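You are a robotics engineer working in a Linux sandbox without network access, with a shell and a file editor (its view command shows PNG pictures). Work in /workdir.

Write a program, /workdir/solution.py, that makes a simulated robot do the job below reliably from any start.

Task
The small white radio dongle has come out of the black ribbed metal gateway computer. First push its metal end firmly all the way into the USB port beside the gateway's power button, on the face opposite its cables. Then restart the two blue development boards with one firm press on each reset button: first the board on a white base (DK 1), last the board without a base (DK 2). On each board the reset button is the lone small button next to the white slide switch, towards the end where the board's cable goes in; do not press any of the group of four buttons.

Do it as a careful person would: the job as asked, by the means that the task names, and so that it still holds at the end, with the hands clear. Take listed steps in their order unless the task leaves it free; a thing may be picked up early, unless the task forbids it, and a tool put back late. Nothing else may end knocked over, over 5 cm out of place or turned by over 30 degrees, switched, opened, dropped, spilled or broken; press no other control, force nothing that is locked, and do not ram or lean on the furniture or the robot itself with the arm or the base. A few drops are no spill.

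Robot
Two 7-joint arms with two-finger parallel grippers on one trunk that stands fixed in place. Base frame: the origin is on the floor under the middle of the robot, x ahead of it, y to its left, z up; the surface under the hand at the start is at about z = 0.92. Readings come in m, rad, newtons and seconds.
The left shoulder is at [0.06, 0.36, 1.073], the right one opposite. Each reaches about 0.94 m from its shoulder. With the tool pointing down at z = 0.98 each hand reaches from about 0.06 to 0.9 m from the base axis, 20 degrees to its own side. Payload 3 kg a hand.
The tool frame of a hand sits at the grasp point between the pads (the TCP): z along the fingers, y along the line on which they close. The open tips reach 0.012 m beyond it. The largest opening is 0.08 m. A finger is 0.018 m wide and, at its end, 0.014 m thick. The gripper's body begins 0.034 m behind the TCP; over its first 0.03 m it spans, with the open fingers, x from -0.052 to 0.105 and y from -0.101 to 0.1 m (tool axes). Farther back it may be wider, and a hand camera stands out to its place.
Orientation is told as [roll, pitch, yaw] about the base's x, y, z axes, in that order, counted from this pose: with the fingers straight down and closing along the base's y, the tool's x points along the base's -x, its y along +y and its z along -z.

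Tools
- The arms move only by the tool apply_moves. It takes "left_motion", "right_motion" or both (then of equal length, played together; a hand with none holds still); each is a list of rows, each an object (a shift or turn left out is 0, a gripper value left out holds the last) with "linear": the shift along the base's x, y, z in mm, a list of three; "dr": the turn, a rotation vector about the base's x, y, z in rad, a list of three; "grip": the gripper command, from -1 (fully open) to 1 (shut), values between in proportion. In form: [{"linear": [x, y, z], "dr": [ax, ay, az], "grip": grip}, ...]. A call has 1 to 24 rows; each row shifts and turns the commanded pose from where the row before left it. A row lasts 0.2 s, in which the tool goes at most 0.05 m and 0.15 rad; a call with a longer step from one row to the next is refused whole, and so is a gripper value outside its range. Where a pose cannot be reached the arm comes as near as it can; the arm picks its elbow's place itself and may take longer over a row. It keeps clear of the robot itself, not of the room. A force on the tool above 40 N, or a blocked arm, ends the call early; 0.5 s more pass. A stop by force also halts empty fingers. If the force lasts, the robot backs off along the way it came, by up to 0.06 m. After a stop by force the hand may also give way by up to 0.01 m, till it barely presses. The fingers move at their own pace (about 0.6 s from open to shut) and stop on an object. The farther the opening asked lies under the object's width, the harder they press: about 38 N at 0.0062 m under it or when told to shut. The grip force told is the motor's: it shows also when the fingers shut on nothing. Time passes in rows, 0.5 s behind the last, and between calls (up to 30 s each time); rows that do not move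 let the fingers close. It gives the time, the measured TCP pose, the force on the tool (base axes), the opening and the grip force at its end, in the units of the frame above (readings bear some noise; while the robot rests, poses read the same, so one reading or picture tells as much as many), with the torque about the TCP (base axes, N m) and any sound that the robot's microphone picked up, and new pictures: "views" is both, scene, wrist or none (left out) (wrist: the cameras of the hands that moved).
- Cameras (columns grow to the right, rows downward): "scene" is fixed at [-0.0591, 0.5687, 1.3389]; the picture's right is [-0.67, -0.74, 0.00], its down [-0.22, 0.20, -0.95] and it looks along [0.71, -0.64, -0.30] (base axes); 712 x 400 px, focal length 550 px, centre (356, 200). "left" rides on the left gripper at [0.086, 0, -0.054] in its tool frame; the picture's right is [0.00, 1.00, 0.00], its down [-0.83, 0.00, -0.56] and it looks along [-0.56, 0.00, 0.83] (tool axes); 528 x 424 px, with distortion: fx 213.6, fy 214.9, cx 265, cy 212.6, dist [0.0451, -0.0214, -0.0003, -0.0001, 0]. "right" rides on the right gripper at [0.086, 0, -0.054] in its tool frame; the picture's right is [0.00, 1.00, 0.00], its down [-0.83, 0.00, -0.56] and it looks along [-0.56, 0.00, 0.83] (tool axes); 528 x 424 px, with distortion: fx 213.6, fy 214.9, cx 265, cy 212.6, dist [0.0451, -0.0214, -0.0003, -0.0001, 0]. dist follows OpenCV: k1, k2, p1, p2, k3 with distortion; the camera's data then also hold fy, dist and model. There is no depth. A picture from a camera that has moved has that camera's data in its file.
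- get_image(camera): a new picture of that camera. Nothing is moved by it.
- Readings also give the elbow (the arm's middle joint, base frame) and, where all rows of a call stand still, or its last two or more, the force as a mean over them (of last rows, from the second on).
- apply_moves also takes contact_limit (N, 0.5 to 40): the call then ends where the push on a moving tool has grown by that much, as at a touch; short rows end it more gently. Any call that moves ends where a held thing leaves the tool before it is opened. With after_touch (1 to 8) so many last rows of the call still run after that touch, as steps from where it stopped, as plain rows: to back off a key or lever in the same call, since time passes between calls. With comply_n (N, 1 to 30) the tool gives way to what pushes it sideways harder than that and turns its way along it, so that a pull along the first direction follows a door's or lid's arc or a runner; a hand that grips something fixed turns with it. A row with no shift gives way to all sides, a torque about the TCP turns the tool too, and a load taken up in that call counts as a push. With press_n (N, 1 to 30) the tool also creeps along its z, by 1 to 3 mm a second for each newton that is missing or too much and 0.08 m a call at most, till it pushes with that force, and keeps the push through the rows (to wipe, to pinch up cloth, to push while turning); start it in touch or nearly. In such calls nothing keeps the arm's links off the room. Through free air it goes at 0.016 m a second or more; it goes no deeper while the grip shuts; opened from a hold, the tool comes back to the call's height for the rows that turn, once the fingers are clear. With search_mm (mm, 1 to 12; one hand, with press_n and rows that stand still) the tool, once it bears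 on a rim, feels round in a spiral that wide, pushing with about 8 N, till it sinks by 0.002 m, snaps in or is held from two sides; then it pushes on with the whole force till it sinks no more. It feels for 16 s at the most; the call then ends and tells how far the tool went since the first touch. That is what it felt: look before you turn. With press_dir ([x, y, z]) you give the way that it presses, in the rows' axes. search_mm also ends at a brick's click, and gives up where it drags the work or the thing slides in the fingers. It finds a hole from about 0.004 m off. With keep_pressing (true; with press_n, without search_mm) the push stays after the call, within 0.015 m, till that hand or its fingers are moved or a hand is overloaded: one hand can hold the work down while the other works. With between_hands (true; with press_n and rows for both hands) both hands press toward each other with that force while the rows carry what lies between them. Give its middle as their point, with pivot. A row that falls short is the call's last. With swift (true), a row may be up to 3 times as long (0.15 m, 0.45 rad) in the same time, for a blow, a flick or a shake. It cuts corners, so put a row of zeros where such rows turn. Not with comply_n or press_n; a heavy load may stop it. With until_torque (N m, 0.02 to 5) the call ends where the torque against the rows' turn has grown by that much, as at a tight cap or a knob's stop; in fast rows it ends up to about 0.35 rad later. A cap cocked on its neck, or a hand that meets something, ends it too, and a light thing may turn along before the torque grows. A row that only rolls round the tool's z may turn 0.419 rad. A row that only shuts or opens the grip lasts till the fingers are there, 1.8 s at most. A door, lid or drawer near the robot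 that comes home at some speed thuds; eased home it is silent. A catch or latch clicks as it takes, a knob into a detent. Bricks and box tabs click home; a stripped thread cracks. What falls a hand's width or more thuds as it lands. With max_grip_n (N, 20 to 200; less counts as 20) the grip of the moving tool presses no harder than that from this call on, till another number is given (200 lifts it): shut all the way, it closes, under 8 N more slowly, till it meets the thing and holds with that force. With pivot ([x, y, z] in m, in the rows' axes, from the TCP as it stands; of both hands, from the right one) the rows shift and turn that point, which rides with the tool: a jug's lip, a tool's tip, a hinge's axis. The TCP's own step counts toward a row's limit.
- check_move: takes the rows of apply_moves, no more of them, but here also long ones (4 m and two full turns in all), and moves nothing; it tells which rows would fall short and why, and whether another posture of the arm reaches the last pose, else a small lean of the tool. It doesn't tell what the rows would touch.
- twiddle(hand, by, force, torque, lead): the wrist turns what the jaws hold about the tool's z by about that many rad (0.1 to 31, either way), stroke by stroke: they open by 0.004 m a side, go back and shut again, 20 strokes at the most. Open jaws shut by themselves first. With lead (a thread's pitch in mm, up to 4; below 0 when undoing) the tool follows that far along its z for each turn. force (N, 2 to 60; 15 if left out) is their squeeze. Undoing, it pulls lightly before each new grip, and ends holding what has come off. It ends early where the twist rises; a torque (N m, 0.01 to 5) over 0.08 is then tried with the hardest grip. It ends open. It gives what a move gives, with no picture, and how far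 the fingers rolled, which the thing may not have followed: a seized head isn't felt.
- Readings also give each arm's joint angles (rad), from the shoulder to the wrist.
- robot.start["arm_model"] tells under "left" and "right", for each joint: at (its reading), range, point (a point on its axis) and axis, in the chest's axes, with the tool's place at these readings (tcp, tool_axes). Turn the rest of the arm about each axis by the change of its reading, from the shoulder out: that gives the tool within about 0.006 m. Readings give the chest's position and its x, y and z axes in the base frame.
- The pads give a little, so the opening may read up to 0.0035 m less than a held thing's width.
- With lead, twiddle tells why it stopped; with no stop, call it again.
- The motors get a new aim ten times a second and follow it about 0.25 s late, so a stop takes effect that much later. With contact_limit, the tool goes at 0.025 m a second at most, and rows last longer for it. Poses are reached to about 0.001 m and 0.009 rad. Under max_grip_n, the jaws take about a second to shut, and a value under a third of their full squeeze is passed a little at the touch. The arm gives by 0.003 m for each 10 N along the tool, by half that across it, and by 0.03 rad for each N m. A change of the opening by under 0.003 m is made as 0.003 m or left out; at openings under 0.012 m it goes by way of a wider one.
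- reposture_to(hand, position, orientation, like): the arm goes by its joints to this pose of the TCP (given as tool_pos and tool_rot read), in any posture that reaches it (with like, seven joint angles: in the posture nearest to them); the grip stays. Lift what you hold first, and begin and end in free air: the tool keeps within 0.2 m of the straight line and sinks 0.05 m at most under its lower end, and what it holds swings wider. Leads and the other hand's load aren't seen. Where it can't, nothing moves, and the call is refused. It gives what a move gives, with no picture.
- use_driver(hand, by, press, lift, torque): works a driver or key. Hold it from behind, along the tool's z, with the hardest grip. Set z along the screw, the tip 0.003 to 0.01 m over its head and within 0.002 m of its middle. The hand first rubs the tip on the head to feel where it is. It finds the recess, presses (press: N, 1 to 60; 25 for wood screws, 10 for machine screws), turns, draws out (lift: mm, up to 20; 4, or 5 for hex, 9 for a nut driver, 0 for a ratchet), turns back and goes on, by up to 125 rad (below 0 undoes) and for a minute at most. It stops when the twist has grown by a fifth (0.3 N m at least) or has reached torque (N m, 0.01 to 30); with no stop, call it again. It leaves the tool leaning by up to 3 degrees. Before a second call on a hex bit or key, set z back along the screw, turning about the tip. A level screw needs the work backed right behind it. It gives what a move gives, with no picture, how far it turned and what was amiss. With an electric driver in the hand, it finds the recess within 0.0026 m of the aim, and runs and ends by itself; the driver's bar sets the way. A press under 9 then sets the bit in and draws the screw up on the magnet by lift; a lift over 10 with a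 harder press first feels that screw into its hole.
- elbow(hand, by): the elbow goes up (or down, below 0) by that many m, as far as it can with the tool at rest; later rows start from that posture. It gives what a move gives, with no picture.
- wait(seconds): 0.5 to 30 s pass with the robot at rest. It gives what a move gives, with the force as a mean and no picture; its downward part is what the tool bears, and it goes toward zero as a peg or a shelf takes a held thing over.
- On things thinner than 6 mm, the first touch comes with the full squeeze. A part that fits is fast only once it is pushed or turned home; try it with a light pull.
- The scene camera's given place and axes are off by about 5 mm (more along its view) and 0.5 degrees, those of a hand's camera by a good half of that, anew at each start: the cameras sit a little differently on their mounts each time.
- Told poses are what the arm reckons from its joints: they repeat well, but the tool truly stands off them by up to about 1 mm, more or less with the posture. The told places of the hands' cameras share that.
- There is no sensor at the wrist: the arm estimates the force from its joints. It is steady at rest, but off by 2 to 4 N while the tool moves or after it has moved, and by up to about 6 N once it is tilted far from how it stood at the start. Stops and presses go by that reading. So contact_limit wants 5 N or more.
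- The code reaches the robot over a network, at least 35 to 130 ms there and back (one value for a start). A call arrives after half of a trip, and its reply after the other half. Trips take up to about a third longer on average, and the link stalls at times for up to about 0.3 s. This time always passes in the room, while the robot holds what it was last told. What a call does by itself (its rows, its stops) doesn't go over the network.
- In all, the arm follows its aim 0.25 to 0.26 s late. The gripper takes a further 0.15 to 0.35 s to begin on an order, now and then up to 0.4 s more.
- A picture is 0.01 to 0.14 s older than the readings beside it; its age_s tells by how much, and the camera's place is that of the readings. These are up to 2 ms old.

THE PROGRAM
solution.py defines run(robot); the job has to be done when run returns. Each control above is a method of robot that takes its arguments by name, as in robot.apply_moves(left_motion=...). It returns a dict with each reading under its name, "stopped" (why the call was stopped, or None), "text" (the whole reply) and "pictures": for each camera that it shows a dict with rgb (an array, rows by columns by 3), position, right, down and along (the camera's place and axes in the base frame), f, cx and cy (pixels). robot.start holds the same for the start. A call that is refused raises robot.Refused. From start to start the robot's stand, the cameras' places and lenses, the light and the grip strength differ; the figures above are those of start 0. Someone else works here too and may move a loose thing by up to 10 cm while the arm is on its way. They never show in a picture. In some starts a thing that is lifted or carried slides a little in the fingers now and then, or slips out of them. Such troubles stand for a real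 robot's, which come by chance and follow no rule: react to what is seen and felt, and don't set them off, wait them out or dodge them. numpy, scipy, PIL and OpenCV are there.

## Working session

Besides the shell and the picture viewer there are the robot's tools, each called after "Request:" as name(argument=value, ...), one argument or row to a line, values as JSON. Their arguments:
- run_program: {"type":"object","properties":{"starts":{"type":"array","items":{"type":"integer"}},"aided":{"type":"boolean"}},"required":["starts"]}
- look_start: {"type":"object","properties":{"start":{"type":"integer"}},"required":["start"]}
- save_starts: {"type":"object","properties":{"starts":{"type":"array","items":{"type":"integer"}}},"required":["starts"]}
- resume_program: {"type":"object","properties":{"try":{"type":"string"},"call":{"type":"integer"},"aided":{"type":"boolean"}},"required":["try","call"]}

Start 0 reads:
time_s: 0.0
left_tool_pos: [0.5016, 0.2953, 1.187]
left_tool_rot: [0.0, 0.0, 0.0]
left_ft_force: [0.0, 0.0, 0.0]
left_ft_torque: [0.0, 0.0, 0.0]
left_gripper_width: 0.0799
left_grip_force: 0.0
left_joint angles: [0.047, -0.363, 0.084, 2.152, 0.031, 1.351, 0.119]
left_elbow: [0.0251, 0.3549, 1.3978]
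right_tool_pos: [0.6097, -0.271, 1.2135]
right_tool_rot: [-0.002, 0.0, 0.0]
right_ft_force: [0.0, 0.0, 0.0]
right_ft_torque: [0.0, 0.0, 0.0]
right_gripper_width: 0.0799
right_grip_force: 0.1
right_joint angles: [0.101, -0.017, 0.059, 1.723, 0.0, 1.435, 0.161]
right_elbow: [0.136, -0.347, 1.3901]
chest position: [-0.0002, -0.0001, 1.0729]
chest axes: [[1.0, 0.0, 0.0], [0.0, 1.0, 0.0], [0.0, 0.0, 1.0]]
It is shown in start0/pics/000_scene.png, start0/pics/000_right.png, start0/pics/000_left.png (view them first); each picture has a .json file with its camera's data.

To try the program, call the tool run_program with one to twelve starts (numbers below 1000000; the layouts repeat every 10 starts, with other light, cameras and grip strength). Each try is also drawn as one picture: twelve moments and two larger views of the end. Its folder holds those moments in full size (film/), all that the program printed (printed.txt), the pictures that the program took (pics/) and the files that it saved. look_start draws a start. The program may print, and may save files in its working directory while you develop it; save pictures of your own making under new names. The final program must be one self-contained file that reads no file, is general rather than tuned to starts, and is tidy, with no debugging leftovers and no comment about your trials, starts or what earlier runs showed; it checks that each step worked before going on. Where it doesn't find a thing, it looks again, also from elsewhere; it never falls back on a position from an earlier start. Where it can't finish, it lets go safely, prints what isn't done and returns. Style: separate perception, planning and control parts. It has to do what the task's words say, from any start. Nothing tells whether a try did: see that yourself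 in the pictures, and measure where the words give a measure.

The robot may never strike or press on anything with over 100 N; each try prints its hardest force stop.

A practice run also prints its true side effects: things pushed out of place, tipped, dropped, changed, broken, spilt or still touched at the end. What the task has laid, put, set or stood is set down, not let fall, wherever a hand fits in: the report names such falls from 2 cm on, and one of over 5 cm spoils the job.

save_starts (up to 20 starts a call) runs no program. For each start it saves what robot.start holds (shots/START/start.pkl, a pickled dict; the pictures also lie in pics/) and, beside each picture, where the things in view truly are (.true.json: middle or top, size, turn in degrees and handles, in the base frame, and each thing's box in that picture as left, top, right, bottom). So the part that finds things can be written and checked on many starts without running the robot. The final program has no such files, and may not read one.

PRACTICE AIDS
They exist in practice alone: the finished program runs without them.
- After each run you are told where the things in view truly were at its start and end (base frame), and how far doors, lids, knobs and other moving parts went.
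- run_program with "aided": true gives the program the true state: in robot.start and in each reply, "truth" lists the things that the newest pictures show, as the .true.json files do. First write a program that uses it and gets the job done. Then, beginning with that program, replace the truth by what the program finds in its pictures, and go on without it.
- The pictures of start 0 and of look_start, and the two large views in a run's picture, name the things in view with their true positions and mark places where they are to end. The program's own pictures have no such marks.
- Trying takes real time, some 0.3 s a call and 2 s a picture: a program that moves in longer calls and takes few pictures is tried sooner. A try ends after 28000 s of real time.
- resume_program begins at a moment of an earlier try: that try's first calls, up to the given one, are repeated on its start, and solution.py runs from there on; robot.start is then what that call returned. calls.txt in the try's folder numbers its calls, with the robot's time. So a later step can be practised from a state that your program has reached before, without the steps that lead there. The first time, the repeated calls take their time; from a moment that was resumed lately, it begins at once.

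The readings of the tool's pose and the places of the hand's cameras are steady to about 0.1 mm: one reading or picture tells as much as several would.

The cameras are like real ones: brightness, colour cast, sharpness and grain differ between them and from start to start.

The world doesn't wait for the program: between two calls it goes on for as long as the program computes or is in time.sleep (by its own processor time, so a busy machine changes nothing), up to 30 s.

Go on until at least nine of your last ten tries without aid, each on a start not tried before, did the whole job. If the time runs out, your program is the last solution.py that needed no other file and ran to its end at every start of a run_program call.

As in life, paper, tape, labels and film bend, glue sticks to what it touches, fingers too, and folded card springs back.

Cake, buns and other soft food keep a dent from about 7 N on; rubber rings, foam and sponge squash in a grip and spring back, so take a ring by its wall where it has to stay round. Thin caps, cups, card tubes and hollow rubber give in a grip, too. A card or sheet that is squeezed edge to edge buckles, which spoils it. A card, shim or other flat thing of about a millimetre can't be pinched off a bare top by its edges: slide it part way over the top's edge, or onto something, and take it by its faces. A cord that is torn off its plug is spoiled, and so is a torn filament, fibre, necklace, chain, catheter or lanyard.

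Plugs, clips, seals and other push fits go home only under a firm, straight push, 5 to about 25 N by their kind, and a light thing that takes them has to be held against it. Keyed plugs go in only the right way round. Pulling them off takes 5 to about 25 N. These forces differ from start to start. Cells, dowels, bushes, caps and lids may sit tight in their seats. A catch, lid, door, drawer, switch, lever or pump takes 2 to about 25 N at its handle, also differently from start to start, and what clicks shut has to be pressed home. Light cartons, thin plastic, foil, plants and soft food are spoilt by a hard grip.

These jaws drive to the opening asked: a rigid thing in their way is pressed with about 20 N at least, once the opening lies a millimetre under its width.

```bash
cd /workdir; ls -laR . | head -50; cat start0/pics/*.json; nproc; free -g; python3 -c "import cv2, numpy, scipy; print(cv2.__version__, numpy.__version__, scipy.__version__)"; pip list 2>/dev/null
```

```text
.:
total 16
drwxr-xr-x  4 agent agent 4096 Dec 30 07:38 .
drwxr-xr-x 22 root  root  4096 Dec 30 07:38 ..
drwxr-xr-x  2 agent agent 4096 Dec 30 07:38 pics
drwxr-xr-x  3 agent agent 4096 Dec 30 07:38 start0

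./pics:
total 8
drwxr-xr-x 2 agent agent 4096 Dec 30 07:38 .
drwxr-xr-x 4 agent agent 4096 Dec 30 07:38 ..

./start0:
total 12
drwxr-xr-x 3 agent agent 4096 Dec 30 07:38 .
drwxr-xr-x 4 agent agent 4096 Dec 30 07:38 ..
drwxr-xr-x 2 agent agent 4096 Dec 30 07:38 pics

./start0/pics:
total 1116
drwxr-xr-x 2 agent agent   4096 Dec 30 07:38 .
drwxr-xr-x 3 agent agent   4096 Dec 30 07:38 ..
-rw-r--r-- 1 agent agent    272 Jan  1  1970 000_left.json
-rw-r--r-- 1 agent agent 349387 Jan  1  1970 000_left.png
-rw-r--r-- 1 agent agent    274 Jan  1  1970 000_right.json
-rw-r--r-- 1 agent agent 297056 Jan  1  1970 000_right.png
-rw-r--r-- 1 agent agent    200 Jan  1  1970 000_scene.json
-rw-r--r-- 1 agent agent 469805 Jan  1  1970 000_scene.png
{"position": [0.4154, 0.2945, 1.2411], "right": [-0.001, 1.0, -0.0], "down": [0.8263, 0.0009, 0.5633], "along": [0.5633, 0.0005, -0.8263], "f": 213.6, "cx": 265.0, "cy": 212.6, "fy": 214.9, "dist": [0.0451, -0.0214, -0.0003, -0.0001, 0], "model": "radial", "age_s": 0.026}{"position": [0.5231, -0.27, 1.268], "right": [-0.0009, 1.0, -0.001], "down": [0.8262, 0.0014, 0.5633], "along": [0.5633, -0.0002, -0.8262], "f": 213.6, "cx": 265.0, "cy": 212.6, "fy": 214.9, "dist": [0.0451, -0.0214, -0.0003, -0.0001, 0], "model": "radial", "age_s": 0.042}{"position": [-0.0591, 0.5687, 1.3389], "right": [-0.6694, -0.7429, 0.0], "down": [-0.2211, 0.1992, -0.9547], "along": [0.7092, -0.6391, -0.2976], "f": 549.5, "cx": 356.0, "cy": 200.0, "age_s": 0.041}2
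               total        used        free      shared  buff/cache   available
Mem:               3           0           3           0           0           3
Swap:              0           0           0
4.12.0 2.3.5 1.16.1
```

View /workdir/start0/pics/000_scene.png

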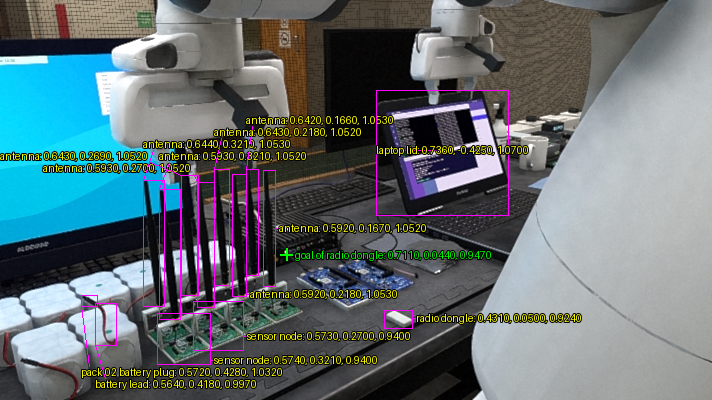

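View /workdir/start0/pics/000_left.png

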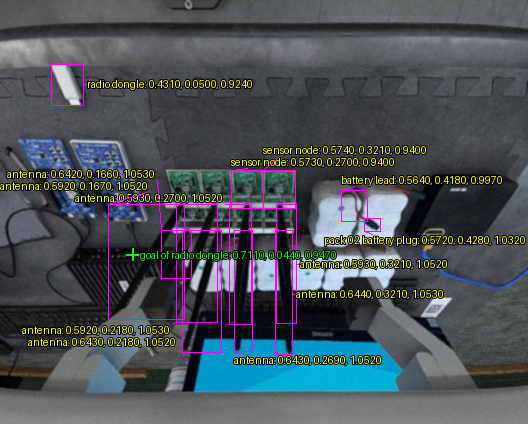

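View /workdir/start0/pics/000_right.png

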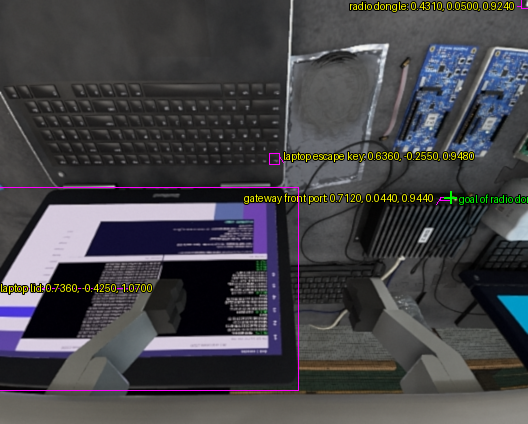

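Request:
save_starts(
  starts=[0,1,2,3,4,5,6,7,8,9,10,11,12,13,14,15,16,17,18,19],
)

```text
shots/0: start.pkl, pics/000_scene.true.json, pics/000_right.true.json, pics/000_left.true.json
shots/1: start.pkl, pics/000_scene.true.json, pics/000_right.true.json, pics/000_left.true.json
shots/2: start.pkl, pics/000_scene.true.json, pics/000_right.true.json, pics/000_left.true.json
shots/3: start.pkl, pics/000_scene.true.json, pics/000_right.true.json, pics/000_left.true.json
shots/4: start.pkl, pics/000_scene.true.json, pics/000_right.true.json, pics/000_left.true.json
shots/5: start.pkl, pics/000_scene.true.json, pics/000_right.true.json, pics/000_left.true.json
shots/6: start.pkl, pics/000_scene.true.json, pics/000_right.true.json, pics/000_left.true.json
shots/7: start.pkl, pics/000_scene.true.json, pics/000_right.true.json, pics/000_left.true.json
shots/8: start.pkl, pics/000_scene.true.json, pics/000_right.true.json, pics/000_left.true.json
shots/9: start.pkl, pics/000_scene.true.json, pics/000_right.true.json, pics/000_left.true.json
shots/10: start.pkl, pics/000_scene.true.json, pics/000_right.true.json, pics/000_left.true.json
shots/11: start.pkl, pics/000_scene.true.json, pics/000_right.true.json, pics/000_left.true.json
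shots/12: start.pkl, pics/000_scene.true.json, pics/000_right.true.json, pics/000_left.true.json
shots/13: start.pkl, pics/000_scene.true.json, pics/000_right.true.json, pics/000_left.true.json
shots/14: start.pkl, pics/000_scene.true.json, pics/000_right.true.json, pics/000_left.true.json
shots/15: start.pkl, pics/000_scene.true.json, pics/000_right.true.json, pics/000_left.true.json
shots/16: start.pkl, pics/000_scene.true.json, pics/000_right.true.json, pics/000_left.true.json
shots/17: start.pkl, pics/000_scene.true.json, pics/000_right.true.json, pics/000_left.true.json
shots/18: start.pkl, pics/000_scene.true.json, pics/000_right.true.json, pics/000_left.true.json
shots/19: start.pkl, pics/000_scene.true.json, pics/000_right.true.json, pics/000_left.true.json
```

```bash
cd /workdir; ls -R shots/0; cat shots/0/pics/000_scene.true.json; echo; cat shots/0/pics/000_right.true.json; echo; cat shots/0/pics/000_left.true.json; python3 -c "
import pickle
s=pickle.load(open('shots/0/start.pkl','rb'))
for k,v in s.items():
    if k=='pictures':
        for c,p in v.items(): print(c,{a:(b if a!='rgb' else b.shape) for a,b in p.items()})
    else: print(k,repr(v))
"
```

```text
shots/0:
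pics
start.pkl

shots/0/pics:
000_left.json
000_left.png
000_left.true.json
000_right.json
000_right.png
000_right.true.json
000_scene.json
000_scene.png
000_scene.true.json
{"time_s": 0.0, "things": [{"name": "radio dongle", "centre": [0.431, 0.05, 0.924], "size": [0.019, 0.009, 0.038], "yaw": -90.0, "tilt": 90, "foot_top_z": [0.92, 0.929], "box": [384, 310, 412, 328]}, {"name": "gateway front port", "centre": [0.712, 0.044, 0.944], "size": [0.014, 0.006, 0.002], "yaw": -90.0, "tilt": 90, "foot_top_z": [0.941, 0.947]}, {"name": "antenna", "centre": [0.593, 0.27, 1.052], "size": [0.012, 0.012, 0.183], "yaw": -90.0, "tilt": 0, "foot_top_z": [0.961, 1.143], "box": [197, 182, 214, 307]}, {"name": "antenna", "centre": [0.593, 0.321, 1.052], "size": [0.012, 0.012, 0.182], "yaw": -90.0, "tilt": 0, "foot_top_z": [0.961, 1.143], "box": [159, 189, 180, 319]}, {"name": "antenna", "centre": [0.592, 0.218, 1.053], "size": [0.012, 0.012, 0.184], "yaw": -90.0, "tilt": 0, "foot_top_z": [0.961, 1.145], "box": [232, 174, 246, 296]}, {"name": "antenna", "centre": [0.643, 0.269, 1.052], "size": [0.012, 0.012, 0.183], "yaw": -90.0, "tilt": 0, "foot_top_z": [0.961, 1.143], "box": [181, 175, 198, 295]}, {"name": "antenna", "centre": [0.644, 0.321, 1.053], "size": [0.012, 0.012, 0.185], "yaw": -90.0, "tilt": 0, "foot_top_z": [0.961, 1.145], "box": [143, 180, 164, 306]}, {"name": "pack 02 battery plug", "centre": [0.572, 0.428, 1.032], "size": [0.008, 0.006, 0.013], "yaw": -179.0, "tilt": 137, "foot_top_z": [1.024, 1.039], "box": [81, 295, 97, 306]}, {"name": "antenna", "centre": [0.592, 0.167, 1.052], "size": [0.012, 0.012, 0.182], "yaw": -90.0, "tilt": 0, "foot_top_z": [0.961, 1.143], "box": [263, 170, 275, 286]}, {"name": "antenna", "centre": [0.643, 0.218, 1.052], "size": [0.012, 0.012, 0.182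], "yaw": -90.0, "tilt": 0, "foot_top_z": [0.961, 1.143], "box": [214, 169, 229, 285]}, {"name": "battery lead", "centre": [0.564, 0.418, 0.997], "corners": [[0.57, 0.424, 1.027], [0.558, 0.421, 0.982], [0.561, 0.411, 0.973], [0.567, 0.409, 0.974]], "top_z": 1.027, "box": [95, 303, 116, 345]}, {"name": "antenna", "centre": [0.642, 0.166, 1.053], "size": [0.012, 0.012, 0.184], "yaw": -90.0, "tilt": 0, "foot_top_z": [0.961, 1.145], "box": [246, 169, 258, 275]}, {"name": "laptop lid", "centre": [0.736, -0.425, 1.07], "handles": [[0.785, -0.425, 1.184]], "moves": "turns", "axis": [-0.01, 1.0, 0.0], "pivot": [0.682, -0.426, 0.951], "now": 113.5, "shut_open": [0.0, 135.0], "box": [376, 90, 508, 215]}, {"name": "laptop escape key", "centre": [0.636, -0.255, 0.948], "handles": [[0.636, -0.255, 0.949]], "moves": "slides", "axis": [0.0, 0.0, -1.0], "now": -0.0, "shut_open": [0.0, 0.002]}, {"name": "sensor node", "centre": [0.573, 0.27, 0.94], "size": [0.05, 0.049, 0.04], "yaw": -90.0, "tilt": 0, "foot_top_z": [0.92, 0.96], "box": [193, 301, 243, 350]}, {"name": "sensor node", "centre": [0.574, 0.321, 0.94], "size": [0.05, 0.049, 0.04], "yaw": -90.0, "tilt": 0, "foot_top_z": [0.92, 0.96], "box": [157, 313, 210, 364]}]}
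{"time_s": 0.0, "things": [{"name": "radio dongle", "centre": [0.431, 0.05, 0.924], "size": [0.019, 0.009, 0.038], "yaw": -90.0, "tilt": 90, "foot_top_z": [0.92, 0.929], "box": [521, -4, 532, 8]}, {"name": "gateway front port", "centre": [0.712, 0.044, 0.944], "size": [0.014, 0.006, 0.002], "yaw": -90.0, "tilt": 90, "foot_top_z": [0.941, 0.947], "box": [440, 197, 451, 200]}, {"name": "antenna", "centre": [0.593, 0.27, 1.052], "size": [0.012, 0.012, 0.183], "yaw": -90.0, "tilt": 0, "foot_top_z": [0.961, 1.143]}, {"name": "antenna", "centre": [0.593, 0.321, 1.052], "size": [0.012, 0.012, 0.182], "yaw": -90.0, "tilt": 0, "foot_top_z": [0.961, 1.143]}, {"name": "antenna", "centre": [0.592, 0.218, 1.053], "size": [0.012, 0.012, 0.184], "yaw": -90.0, "tilt": 0, "foot_top_z": [0.961, 1.145]}, {"name": "antenna", "centre": [0.643, 0.269, 1.052], "size": [0.012, 0.012, 0.183], "yaw": -90.0, "tilt": 0, "foot_top_z": [0.961, 1.143]}, {"name": "antenna", "centre": [0.644, 0.321, 1.053], "size": [0.012, 0.012, 0.185], "yaw": -90.0, "tilt": 0, "foot_top_z": [0.961, 1.145]}, {"name": "pack 02 battery plug", "centre": [0.572, 0.428, 1.032], "size": [0.008, 0.006, 0.013], "yaw": -179.0, "tilt": 137, "foot_top_z": [1.024, 1.039]}, {"name": "antenna", "centre": [0.592, 0.167, 1.052], "size": [0.012, 0.012, 0.182], "yaw": -90.0, "tilt": 0, "foot_top_z": [0.961, 1.143]}, {"name": "antenna", "centre": [0.643, 0.218, 1.052], "size": [0.012, 0.012, 0.182], "yaw": -90.0, "tilt": 0, "foot_top_z": [0.961, 1.143]}, {"name": "battery lead", "centre": [0.564, 0.418, 0.997], "corners": [[0.57, 0.424, 1.027], [0.558, 0.421, 0.982], [0.561, 0.411, 0.973], [0.567, 0.409, 0.974]], "top_z": 1.027}, {"name": "antenna", "centre": [0.642, 0.166, 1.053], "size": [0.012, 0.012, 0.184], "yaw": -90.0, "tilt": 0,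 "foot_top_z": [0.961, 1.145]}, {"name": "laptop lid", "centre": [0.736, -0.425, 1.07], "handles": [[0.785, -0.425, 1.184]], "moves": "turns", "axis": [-0.01, 1.0, 0.0], "pivot": [0.682, -0.426, 0.951], "now": 113.5, "shut_open": [0.0, 135.0], "box": [-15, 187, 298, 390]}, {"name": "laptop escape key", "centre": [0.636, -0.255, 0.948], "handles": [[0.636, -0.255, 0.949]], "moves": "slides", "axis": [0.0, 0.0, -1.0], "now": -0.0, "shut_open": [0.0, 0.002], "box": [269, 153, 279, 164]}, {"name": "sensor node", "centre": [0.573, 0.27, 0.94], "size": [0.05, 0.049, 0.04], "yaw": -90.0, "tilt": 0, "foot_top_z": [0.92, 0.96]}, {"name": "sensor node", "centre": [0.574, 0.321, 0.94], "size": [0.05, 0.049, 0.04], "yaw": -90.0, "tilt": 0, "foot_top_z": [0.92, 0.96]}]}
{"time_s": 0.0, "things": [{"name": "radio dongle", "centre": [0.431, 0.05, 0.924], "size": [0.019, 0.009, 0.038], "yaw": -90.0, "tilt": 90, "foot_top_z": [0.92, 0.929], "box": [51, 64, 83, 105]}, {"name": "gateway front port", "centre": [0.712, 0.044, 0.944], "size": [0.014, 0.006, 0.002], "yaw": -90.0, "tilt": 90, "foot_top_z": [0.941, 0.947]}, {"name": "antenna", "centre": [0.593, 0.27, 1.052], "size": [0.012, 0.012, 0.183], "yaw": -90.0, "tilt": 0, "foot_top_z": [0.961, 1.143], "box": [229, 204, 251, 324]}, {"name": "antenna", "centre": [0.593, 0.321, 1.052], "size": [0.012, 0.012, 0.182], "yaw": -90.0, "tilt": 0, "foot_top_z": [0.961, 1.143], "box": [276, 204, 296, 323]}, {"name": "antenna", "centre": [0.592, 0.218, 1.053], "size": [0.012, 0.012, 0.184], "yaw": -90.0, "tilt": 0, "foot_top_z": [0.961, 1.145], "box": [176, 204, 217, 322]}, {"name": "antenna", "centre": [0.643, 0.269, 1.052], "size": [0.012, 0.012, 0.183], "yaw": -90.0, "tilt": 0, "foot_top_z": [0.961, 1.143], "box": [234, 230, 252, 351]}, {"name":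 "antenna", "centre": [0.644, 0.321, 1.053], "size": [0.012, 0.012, 0.185], "yaw": -90.0, "tilt": 0, "foot_top_z": [0.961, 1.145], "box": [275, 230, 292, 354]}, {"name": "pack 02 battery plug", "centre": [0.572, 0.428, 1.032], "size": [0.008, 0.006, 0.013], "yaw": -179.0, "tilt": 137, "foot_top_z": [1.024, 1.039], "box": [364, 218, 380, 231]}, {"name": "antenna", "centre": [0.592, 0.167, 1.052], "size": [0.012, 0.012, 0.182], "yaw": -90.0, "tilt": 0, "foot_top_z": [0.961, 1.143], "box": [108, 204, 184, 319]}, {"name": "antenna", "centre": [0.643, 0.218, 1.052], "size": [0.012, 0.012, 0.182], "yaw": -90.0, "tilt": 0, "foot_top_z": [0.961, 1.143], "box": [182, 230, 221, 352]}, {"name": "battery lead", "centre": [0.564, 0.418, 0.997], "corners": [[0.57, 0.424, 1.027], [0.558, 0.421, 0.982], [0.561, 0.411, 0.973], [0.567, 0.409, 0.974]], "top_z": 1.027, "box": [341, 190, 367, 221]}, {"name": "antenna", "centre": [0.642, 0.166, 1.053], "size": [0.012, 0.012, 0.184], "yaw": -90.0, "tilt": 0, "foot_top_z": [0.961, 1.145], "box": [161, 230, 191, 278]}, {"name": "laptop lid", "centre": [0.736, -0.425, 1.07], "handles": [[0.785, -0.425, 1.184]], "moves": "turns", "axis": [-0.01, 1.0, 0.0], "pivot": [0.682, -0.426, 0.951], "now": 113.5, "shut_open": [0.0, 135.0]}, {"name": "laptop escape key", "centre": [0.636, -0.255, 0.948], "handles": [[0.636, -0.255, 0.949]], "moves": "slides", "axis": [0.0, 0.0, -1.0], "now": -0.0, "shut_open": [0.0, 0.002]}, {"name": "sensor node", "centre": [0.573, 0.27, 0.94], "size": [0.05, 0.049, 0.04], "yaw": -90.0, "tilt": 0, "foot_top_z": [0.92, 0.96], "box": [231, 170, 263, 208]}, {"name": "sensor node", "centre": [0.574, 0.321, 0.94], "size": [0.05, 0.049, 0.04], "yaw": -90.0, "tilt": 0, "foot_top_z": [0.92, 0.96], "box": [263, 170, 295, 208]}]}stopped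 None
text 'time_s: 0.0\nleft_tool_pos: [0.5016, 0.2953, 1.187]\nleft_tool_rot: [0.0, 0.0, 0.0]\nleft_ft_force: [0.0, 0.0, 0.0]\nleft_ft_torque: [0.0, 0.0, 0.0]\nleft_gripper_width: 0.0799\nleft_grip_force: 0.0\nleft_joint angles: [0.047, -0.363, 0.084, 2.152, 0.031, 1.351, 0.119]\nleft_elbow: [0.0251, 0.3549, 1.3978]\nright_tool_pos: [0.6097, -0.271, 1.2135]\nright_tool_rot: [-0.002, 0.0, 0.0]\nright_ft_force: [0.0, 0.0, 0.0]\nright_ft_torque: [0.0, 0.0, 0.0]\nright_gripper_width: 0.0799\nright_grip_force: 0.1\nright_joint angles: [0.101, -0.017, 0.059, 1.723, 0.0, 1.435, 0.161]\nright_elbow: [0.136, -0.347, 1.3901]\nchest position: [-0.0002, -0.0001, 1.0729]\nchest axes: [[1.0, 0.0, 0.0], [0.0, 1.0, 0.0], [0.0, 0.0, 1.0]]'
time_s 0.0
left_tool_pos [0.5016, 0.2953, 1.187]
left_tool_rot [0.0, 0.0, 0.0]
left_ft_force [0.0, 0.0, 0.0]
left_ft_torque [0.0, 0.0, 0.0]
left_gripper_width 0.0799
left_grip_force 0.0
left_joint angles [0.047, -0.363, 0.084, 2.152, 0.031, 1.351, 0.119]
left_elbow [0.0251, 0.3549, 1.3978]
right_tool_pos [0.6097, -0.271, 1.2135]
right_tool_rot [-0.002, 0.0, 0.0]
right_ft_force [0.0, 0.0, 0.0]
right_ft_torque [0.0, 0.0, 0.0]
right_gripper_width 0.0799
right_grip_force 0.1
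right_joint angles [0.101, -0.017, 0.059, 1.723, 0.0, 1.435, 0.161]
right_elbow [0.136, -0.347, 1.3901]
chest position [-0.0002, -0.0001, 1.0729]
chest axes [[1.0, 0.0, 0.0], [0.0, 1.0, 0.0], [0.0, 0.0, 1.0]]
scene {'position': array([-0.0591,  0.5687,  1.3389]), 'right': array([-0.6694, -0.7429,  0.    ]), 'down': array([-0.2211,  0.1992, -0.9547]), 'along': array([ 0.7092, -0.6391, -0.2976]), 'f': 549.5, 'cx': 356.0, 'cy': 200.0, 'age_s': 0.041, 'rgb': (400, 712, 3)}
right {'position': array([ 0.5231, -0.27  ,  1.268 ]), 'right': array([-9.e-04,  1.e+00, -1.e-03]), 'down': array([0.8262, 0.0014, 0.5633]), 'along': array([ 5.633e-01, -2.000e-04, -8.262e-01]), 'f': 213.6, 'cx': 265.0, 'cy': 212.6, 'fy': 214.9, 'dist': array([ 0.0451, -0.0214, -0.0003, -0.0001,  0.    ]), 'model': 'radial', 'age_s': 0.042, 'rgb': (424, 528, 3)}
left {'position': array([0.4154, 0.2945, 1.2411]), 'right': array([-0.001,  1.   , -0.   ]), 'down': array([0.8263, 0.0009, 0.5633]), 'along': array([ 5.633e-01,  5.000e-04, -8.263e-01]), 'f': 213.6, 'cx': 265.0, 'cy': 212.6, 'fy': 214.9, 'dist': array([ 0.0451, -0.0214, -0.0003, -0.0001,  0.    ]), 'model': 'radial', 'age_s': 0.026, 'rgb': (424, 528, 3)}
arm_model {'left': {'at': [0.04643, -0.36233, 0.08412, 2.15234, 0.03107, 1.35019, 0.11903], 'range': [[-2.86234, 2.86234], [-1.72788, 1.72788], [-2.86234, 2.86234], [0.10472, 3.03687], [-2.86234, 2.86234], [-0.57596, 3.12414], [-3.64774, 2.07694]], 'point': [[0.06, 0.36, 0.0], [0.06, 0.36, 0.0], [-0.0519, 0.3652, 0.2955], [0.0246, 0.3547, 0.3246], [0.4143, 0.3058, 0.3211], [0.4143, 0.3058, 0.3211], [0.5017, 0.2953, 0.2141]], 'axis': [[0.0, 0.0, -1.0], [0.0464, 0.9989, 0.0], [0.354, -0.0165, -0.9351], [0.1248, 0.9917, 0.0298], [-0.969, 0.1154, 0.2187], [0.1181, 0.993, -0.0005], [-0.0001, 0.0005, 1.0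]], 'slides': [False, False, False, False, False, False, False], 'tcp': [0.5017, 0.2953, 0.1141], 'tool_axes': [[-1.0, -0.0006, -0.0001], [-0.0006, 1.0, -0.0005], [0.0001, -0.0005, -1.0]]}, 'right': {'at': [0.10123, -0.0171, 0.05934, 1.72299, -0.00017, 1.43536, 0.16005], 'range': [[-2.86234, 2.86234], [-1.72788, 1.72788], [-2.86234, 2.86234], [0.10472, 3.03687], [-2.86234, 2.86234], [-0.57596, 3.12414], [-3.64774, 2.07694]], 'point': [[0.06, -0.36, 0.0], [0.06, -0.36, 0.0], [0.0546, -0.3605, 0.316], [0.1361, -0.3474, 0.3174], [0.5226, -0.2847, 0.3473], [0.5226, -0.2847, 0.3473], [0.6095, -0.2707, 0.2404]], 'axis': [[0.0, 0.0, 1.0], [-0.1011, 0.9949, 0.0], [-0.017, -0.0017, 0.9999], [-0.1599, 0.9871, -0.001], [0.9781, 0.1583, -0.1348], [-0.1599, 0.9871, -0.0012], [0.0004, -0.0012, -1.0]], 'slides': [False, False, False, False, False, False, False], 'tcp': [0.6096, -0.2709, 0.1404], 'tool_axes': [[-1.0, -0.0006, -0.0004], [-0.0006, 1.0, -0.0012], [0.0004, -0.0012, -1.0]]}}
```

```bash
cd /workdir; python3 -c "
import pickle,json,cv2,numpy as np
for i in range(20):
    s=pickle.load(open(f'shots/{i}/start.pkl','rb'))
    seen={}
    for c in ['scene','left','right']:
        t=json.load(open(f'shots/{i}/pics/000_{c}.true.json'))
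        for th in t['things']:
            seen.setdefault(th['name'],[]).append(th)
    print(i,s['left_tool_pos'],s['right_tool_pos'],s['left_tool_rot'],s['right_tool_rot'], s['pictures']['scene']['position'], s['pictures']['left']['f'], s['chest position'])
    for n in seen:
        if n in('sensor node','battery lead','pack 02 battery plug','laptop escape key'):continue
        if n=='antenna': print('   ant',sorted(set(tuple(t['centre']) for t in seen[n]),key=lambda c:c[1])[:2]);continue
        t=seen[n][0]; print('   ',n,t['centre'],t.get('yaw'),t.get('tilt'),t.get('size'))
ims=[]
for c in ['scene','left','right']:
  for k in range(2):
    ims=[pickle.load(open(f'shots/{i}/start.pkl','rb'))['pictures'][c]['rgb'] for i in range(k*10,k*10+10)]
    ims+= [ims[0]*0]*2
    cv2.imwrite(f'm_{c}{k}.png',np.vstack([np.hstack(ims[r*3:r*3+3]) for r in range(4)])[...,::-1])
"
```

```text
0 [0.5016, 0.2953, 1.187] [0.6097, -0.271, 1.2135] [0.0, 0.0, 0.0] [-0.002, 0.0, 0.0] [-0.0591  0.5687  1.3389] 213.6 [-0.0002, -0.0001, 1.0729]
    radio dongle [0.431, 0.05, 0.924] -90.0 90 [0.019, 0.009, 0.038]
    gateway front port [0.712, 0.044, 0.944] -90.0 90 [0.014, 0.006, 0.002]
   ant [(0.642, 0.166, 1.053), (0.592, 0.167, 1.052)]
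    laptop lid [0.736, -0.425, 1.07] None None None
1 [0.6316, 0.1477, 1.2125] [0.5785, -0.303, 1.1985] [0.0, 0.0, 0.0] [0.0, 0.0, 0.0] [0.2502 0.723  1.2333] 213.6 [-0.0, 0.0, 1.0731]
    radio dongle [0.331, -0.05, 0.924] -90.0 90 [0.019, 0.009, 0.038]
    gateway front port [0.612, -0.056, 0.944] -90.0 90 [0.014, 0.006, 0.002]
   ant [(0.542, 0.066, 1.053), (0.492, 0.067, 1.052)]
    laptop lid [0.636, -0.525, 1.07] None None None
    battery pack [0.634, 0.149, 0.949] -90.0 0 [0.063, 0.096, 0.058]
    pack 08 battery plug [0.569, 0.155, 0.954] 172.0 66 [0.008, 0.006, 0.013]
2 [0.5546, 0.1482, 1.1861] [0.5647, -0.2781, 1.2612] [0.0, 0.0, -0.002] [0.0, 0.0, 0.0] [ 0.5099 -0.7744  1.361 ] 213.6 [-0.0001, 0.0001, 1.073]
    radio dongle [0.381, -0.05, 0.924] -90.0 90 [0.019, 0.009, 0.038]
   ant [(0.592, 0.066, 1.053), (0.542, 0.067, 1.052)]
    pack 08 battery plug [0.619, 0.155, 0.954] 172.0 66 [0.008, 0.006, 0.013]
3 [0.6079, 0.2552, 1.1601] [0.4885, -0.2322, 1.2559] [0.0, 0.0, 0.0] [-0.002, 0.0, 0.0] [ 0.3458 -0.7351  1.302 ] 213.6 [0.0, -0.0001, 1.073]
    radio dongle [0.381, 0.0, 0.924] -90.0 90 [0.019, 0.009, 0.038]
    left board reset button [0.515, 0.028, 0.934] None None None
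   ant [(0.592, 0.116, 1.053), (0.542, 0.117, 1.052)]
    battery pack [0.68, 0.262, 0.949] -90.0 0 [0.063, 0.096, 0.058]
4 [0.5354, 0.2564, 1.2064] [0.6361, -0.2372, 1.1793] [0.0, 0.0, 0.0] [0.0, -0.002, 0.0] [1.1972e+00 2.0000e-04 1.2592e+00] 213.6 [0.0002, -0.0001, 1.073]
    radio dongle [0.431, 0.05, 0.924] -90.0 90 [0.019, 0.009, 0.038]
    gateway front port [0.712, 0.044, 0.944] -90.0 90 [0.014, 0.006, 0.002]
   ant [(0.642, 0.166, 1.053), (0.592, 0.167, 1.052)]
    laptop lid [0.736, -0.426, 1.07] None None None
    laptop network plug [0.701, -0.266, 0.936] 90.0 90 [0.014, 0.011, 0.025]
    laptop refresh key [0.636, -0.345, 0.948] None None None
5 [0.5384, 0.1034, 1.2456] [0.4932, -0.3063, 1.2498] [0.0, 0.0, 0.0] [0.0, 0.0, 0.0] [ 1.0346 -0.2919  1.3827] 213.6 [-0.0, -0.0, 1.0728]
    radio dongle [0.331, -0.05, 0.924] -90.0 90 [0.019, 0.009, 0.038]
   ant [(0.542, 0.066, 1.053), (0.492, 0.067, 1.052)]
    pack 08 battery plug [0.569, 0.155, 0.954] 172.0 66 [0.008, 0.006, 0.013]
    battery pack [0.632, 0.085, 0.949] -90.0 0 [0.063, 0.096, 0.058]
6 [0.5441, 0.1217, 1.1883] [0.5402, -0.3543, 1.1776] [0.0, 0.0, 0.0] [0.0, 0.004, 0.0] [ 1.1104 -0.0768  1.387 ] 213.6 [-0.0, 0.0003, 1.073]
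    radio dongle [0.381, -0.05, 0.924] -90.0 90 [0.019, 0.009, 0.038]
    gateway front port [0.662, -0.056, 0.944] -90.0 90 [0.014, 0.006, 0.002]
   ant [(0.592, 0.066, 1.053), (0.542, 0.067, 1.052)]
    pack 08 battery plug [0.619, 0.155, 0.954] 172.0 66 [0.008, 0.006, 0.013]
    laptop lid [0.686, -0.525, 1.07] None None None
    laptop refresh key [0.586, -0.445, 0.948] None None None
7 [0.5758, 0.239, 1.2251] [0.5189, -0.2269, 1.1939] [-0.002, 0.0, -0.002] [0.0, 0.0, 0.0] [1.1473 0.1025 1.2129] 213.6 [-0.0002, -0.0, 1.0729]
    radio dongle [0.381, 0.0, 0.924] -90.0 90 [0.019, 0.009, 0.038]
    gateway front port [0.662, -0.006, 0.944] -90.0 90 [0.014, 0.006, 0.002]
   ant [(0.592, 0.116, 1.053), (0.542, 0.117, 1.052)]
    antistatic bag [0.557, -0.222, 0.929] -90.0 0 [0.143, 0.223, 0.018]
8 [0.5347, 0.3379, 1.16] [0.6227, -0.2281, 1.2424] [0.0, 0.0, 0.0] [0.0, 0.0, 0.0] [ 0.1448 -0.6566  1.317 ] 213.6 [0.0001, 0.0, 1.0729]
    radio dongle [0.431, 0.05, 0.924] -90.0 90 [0.019, 0.009, 0.038]
   ant [(0.642, 0.166, 1.053), (0.592, 0.167, 1.052)]
    pack 01 battery plug [0.554, 0.5, 0.99] -174.0 128 [0.008, 0.006, 0.013]
    battery pack [0.614, 0.408, 0.949] -90.0 0 [0.063, 0.096, 0.058]
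9 [0.4609, 0.151, 1.2544] [0.4874, -0.2388, 1.1688] [0.0, 0.0, 0.0] [0.0, 0.0, 0.0] [0.0235 0.6364 1.231 ] 213.6 [-0.0, 0.0, 1.0729]
    radio dongle [0.331, -0.05, 0.924] -90.0 90 [0.019, 0.009, 0.038]
    gateway front port [0.612, -0.056, 0.944] -90.0 90 [0.014, 0.006, 0.002]
   ant [(0.542, 0.066, 1.053), (0.492, 0.067, 1.052)]
    antistatic bag [0.507, -0.272, 0.929] -90.0 0 [0.143, 0.223, 0.018]
    ribbon cable connector [0.514, -0.182, 0.923] -65.0 0 [0.012, 0.005, 0.006]
    ribbon cable [0.466, -0.178, 0.922] None None None
    development board [0.468, -0.13, 0.926] -92.0 0 [0.064, 0.136, 0.011]
10 [0.491, 0.2722, 1.2049] [0.6228, -0.2069, 1.1743] [0.0, 0.0, 0.0] [0.0, 0.0, 0.0] [ 1.1838 -0.1016  1.2523] 213.6 [-0.0, 0.0, 1.0727]
    radio dongle [0.431, 0.05, 0.924] -90.0 90 [0.019, 0.009, 0.038]
    gateway front port [0.712, 0.044, 0.944] -90.0 90 [0.014, 0.006, 0.002]
   ant [(0.642, 0.166, 1.053), (0.592, 0.167, 1.052)]
    antistatic bag [0.607, -0.172, 0.929] -90.0 0 [0.143, 0.223, 0.018]
    laptop network plug [0.701, -0.266, 0.936] 90.0 90 [0.014, 0.011, 0.025]
    laptop refresh key [0.636, -0.345, 0.948] None None None
11 [0.6698, 0.1606, 1.1586] [0.4562, -0.2943, 1.2179] [0.0, 0.0, 0.0] [0.0, 0.0, 0.0] [0.2643 0.7304 1.268 ] 213.6 [0.0001, -0.0, 1.073]
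    radio dongle [0.331, -0.05, 0.924] -90.0 90 [0.019, 0.009, 0.038]
    gateway front port [0.612, -0.056, 0.944] -90.0 90 [0.014, 0.006, 0.002]
   ant [(0.542, 0.066, 1.053), (0.492, 0.118, 1.053)]
    battery pack [0.634, 0.149, 0.949] -90.0 0 [0.063, 0.096, 0.058]
    pack 08 battery plug [0.569, 0.155, 0.954] 172.0 66 [0.008, 0.006, 0.013]
    computer power button [0.779, 0.061, 0.975] None None None
12 [0.5024, 0.1891, 1.1829] [0.4731, -0.2637, 1.2309] [0.003, -0.003, -0.002] [0.0, 0.0, 0.0] [ 1.1097 -0.2761  1.24  ] 213.6 [0.0001, -0.0001, 1.073]
    radio dongle [0.381, -0.05, 0.924] -90.0 90 [0.019, 0.009, 0.038]
   ant [(0.592, 0.066, 1.053), (0.542, 0.067, 1.052)]
13 [0.544, 0.1719, 1.2019] [0.5836, -0.2635, 1.2558] [0.0, 0.0, 0.002] [0.0, 0.0, 0.0] [ 1.0916 -0.2093  1.3964] 213.6 [0.0001, -0.0, 1.073]
    radio dongle [0.381, 0.0, 0.924] -90.0 90 [0.019, 0.009, 0.038]
    gateway front port [0.662, -0.006, 0.944] -90.0 90 [0.014, 0.006, 0.002]
   ant [(0.592, 0.116, 1.053), (0.542, 0.117, 1.052)]
    pack 08 battery plug [0.619, 0.205, 0.954] 172.0 66 [0.008, 0.006, 0.013]
14 [0.4916, 0.256, 1.2578] [0.5073, -0.2165, 1.2371] [0.001, 0.0, -0.002] [0.0, 0.0, 0.0] [1.1351 0.1732 1.3977] 213.6 [0.0, -0.0001, 1.073]
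    radio dongle [0.431, 0.05, 0.924] -90.0 90 [0.019, 0.009, 0.038]
   ant [(0.642, 0.166, 1.053), (0.592, 0.167, 1.052)]
    antistatic bag [0.607, -0.172, 0.929] -90.0 0 [0.143, 0.223, 0.018]
    laptop space key [0.545, -0.375, 0.948] None None None
    ribbon cable connector [0.518, -0.084, 0.923] -35.0 1 [0.012, 0.005, 0.006]
15 [0.6348, 0.2456, 1.1927] [0.502, -0.3048, 1.2537] [0.0, 0.002, 0.0] [0.002, 0.004, -0.003] [ 1.1454 -0.2617  1.3122] 213.6 [-0.0, -0.0, 1.073]
    radio dongle [0.331, -0.05, 0.924] -90.0 90 [0.019, 0.009, 0.038]
   ant [(0.542, 0.066, 1.053), (0.492, 0.118, 1.053)]
    battery pack [0.629, 0.276, 0.949] -90.0 0 [0.063, 0.096, 0.058]
16 [0.5215, 0.1162, 1.1748] [0.4711, -0.2369, 1.2142] [0.0, 0.0, -0.002] [0.0, 0.0, 0.0] [ 0.2399 -0.7667  1.3461] 213.6 [0.0001, 0.0001, 1.0729]
    radio dongle [0.381, -0.05, 0.924] -90.0 90 [0.019, 0.009, 0.038]
    gateway front port [0.662, -0.056, 0.944] -90.0 90 [0.014, 0.006, 0.002]
   ant [(0.592, 0.066, 1.053), (0.542, 0.067, 1.052)]
    pack 08 battery plug [0.619, 0.154, 0.954] 172.0 66 [0.008, 0.006, 0.013]
17 [0.5244, 0.2632, 1.2095] [0.5937, -0.292, 1.1603] [0.0, 0.0, 0.0] [0.0, 0.0, 0.0] [ 1.1645 -0.0976  1.2749] 213.6 [-0.0, -0.0, 1.073]
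    radio dongle [0.381, 0.0, 0.924] -90.0 90 [0.019, 0.009, 0.038]
    gateway front port [0.662, -0.006, 0.944] -90.0 90 [0.014, 0.006, 0.002]
   ant [(0.592, 0.116, 1.053), (0.542, 0.117, 1.052)]
    laptop lid [0.686, -0.476, 1.07] None None None
    laptop refresh key [0.586, -0.395, 0.948] None None None
    antistatic bag [0.557, -0.222, 0.929] -90.0 0 [0.143, 0.223, 0.018]
18 [0.5586, 0.3176, 1.1616] [0.5442, -0.2119, 1.1635] [0.001, 0.0, -0.002] [0.0, 0.0, 0.0] [ 0.0087 -0.5635  1.2166] 213.6 [-0.0001, 0.0001, 1.0731]
    radio dongle [0.431, 0.05, 0.924] -90.0 90 [0.019, 0.009, 0.038]
    gateway front port [0.712, 0.044, 0.944] -90.0 90 [0.014, 0.006, 0.002]
   ant [(0.642, 0.166, 1.053), (0.592, 0.167, 1.052)]
    battery pack [0.614, 0.408, 0.949] -90.0 0 [0.063, 0.096, 0.058]
19 [0.5577, 0.1075, 1.236] [0.582, -0.3653, 1.2259] [0.0, -0.004, -0.002] [0.0, 0.0, 0.0] [1.1179 0.0145 1.2726] 213.6 [0.0, -0.0, 1.0731]
    radio dongle [0.331, -0.05, 0.924] -90.0 90 [0.019, 0.009, 0.038]
   ant [(0.542, 0.066, 1.053), (0.492, 0.067, 1.052)]
    laptop lid [0.636, -0.525, 1.07] None None None
    pack 08 battery plug [0.569, 0.155, 0.954] 172.0 66 [0.008, 0.006, 0.013]
    laptop network plug [0.601, -0.366, 0.936] 91.0 90 [0.014, 0.011, 0.025]
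    laptop refresh key [0.536, -0.445, 0.948] None None None
```

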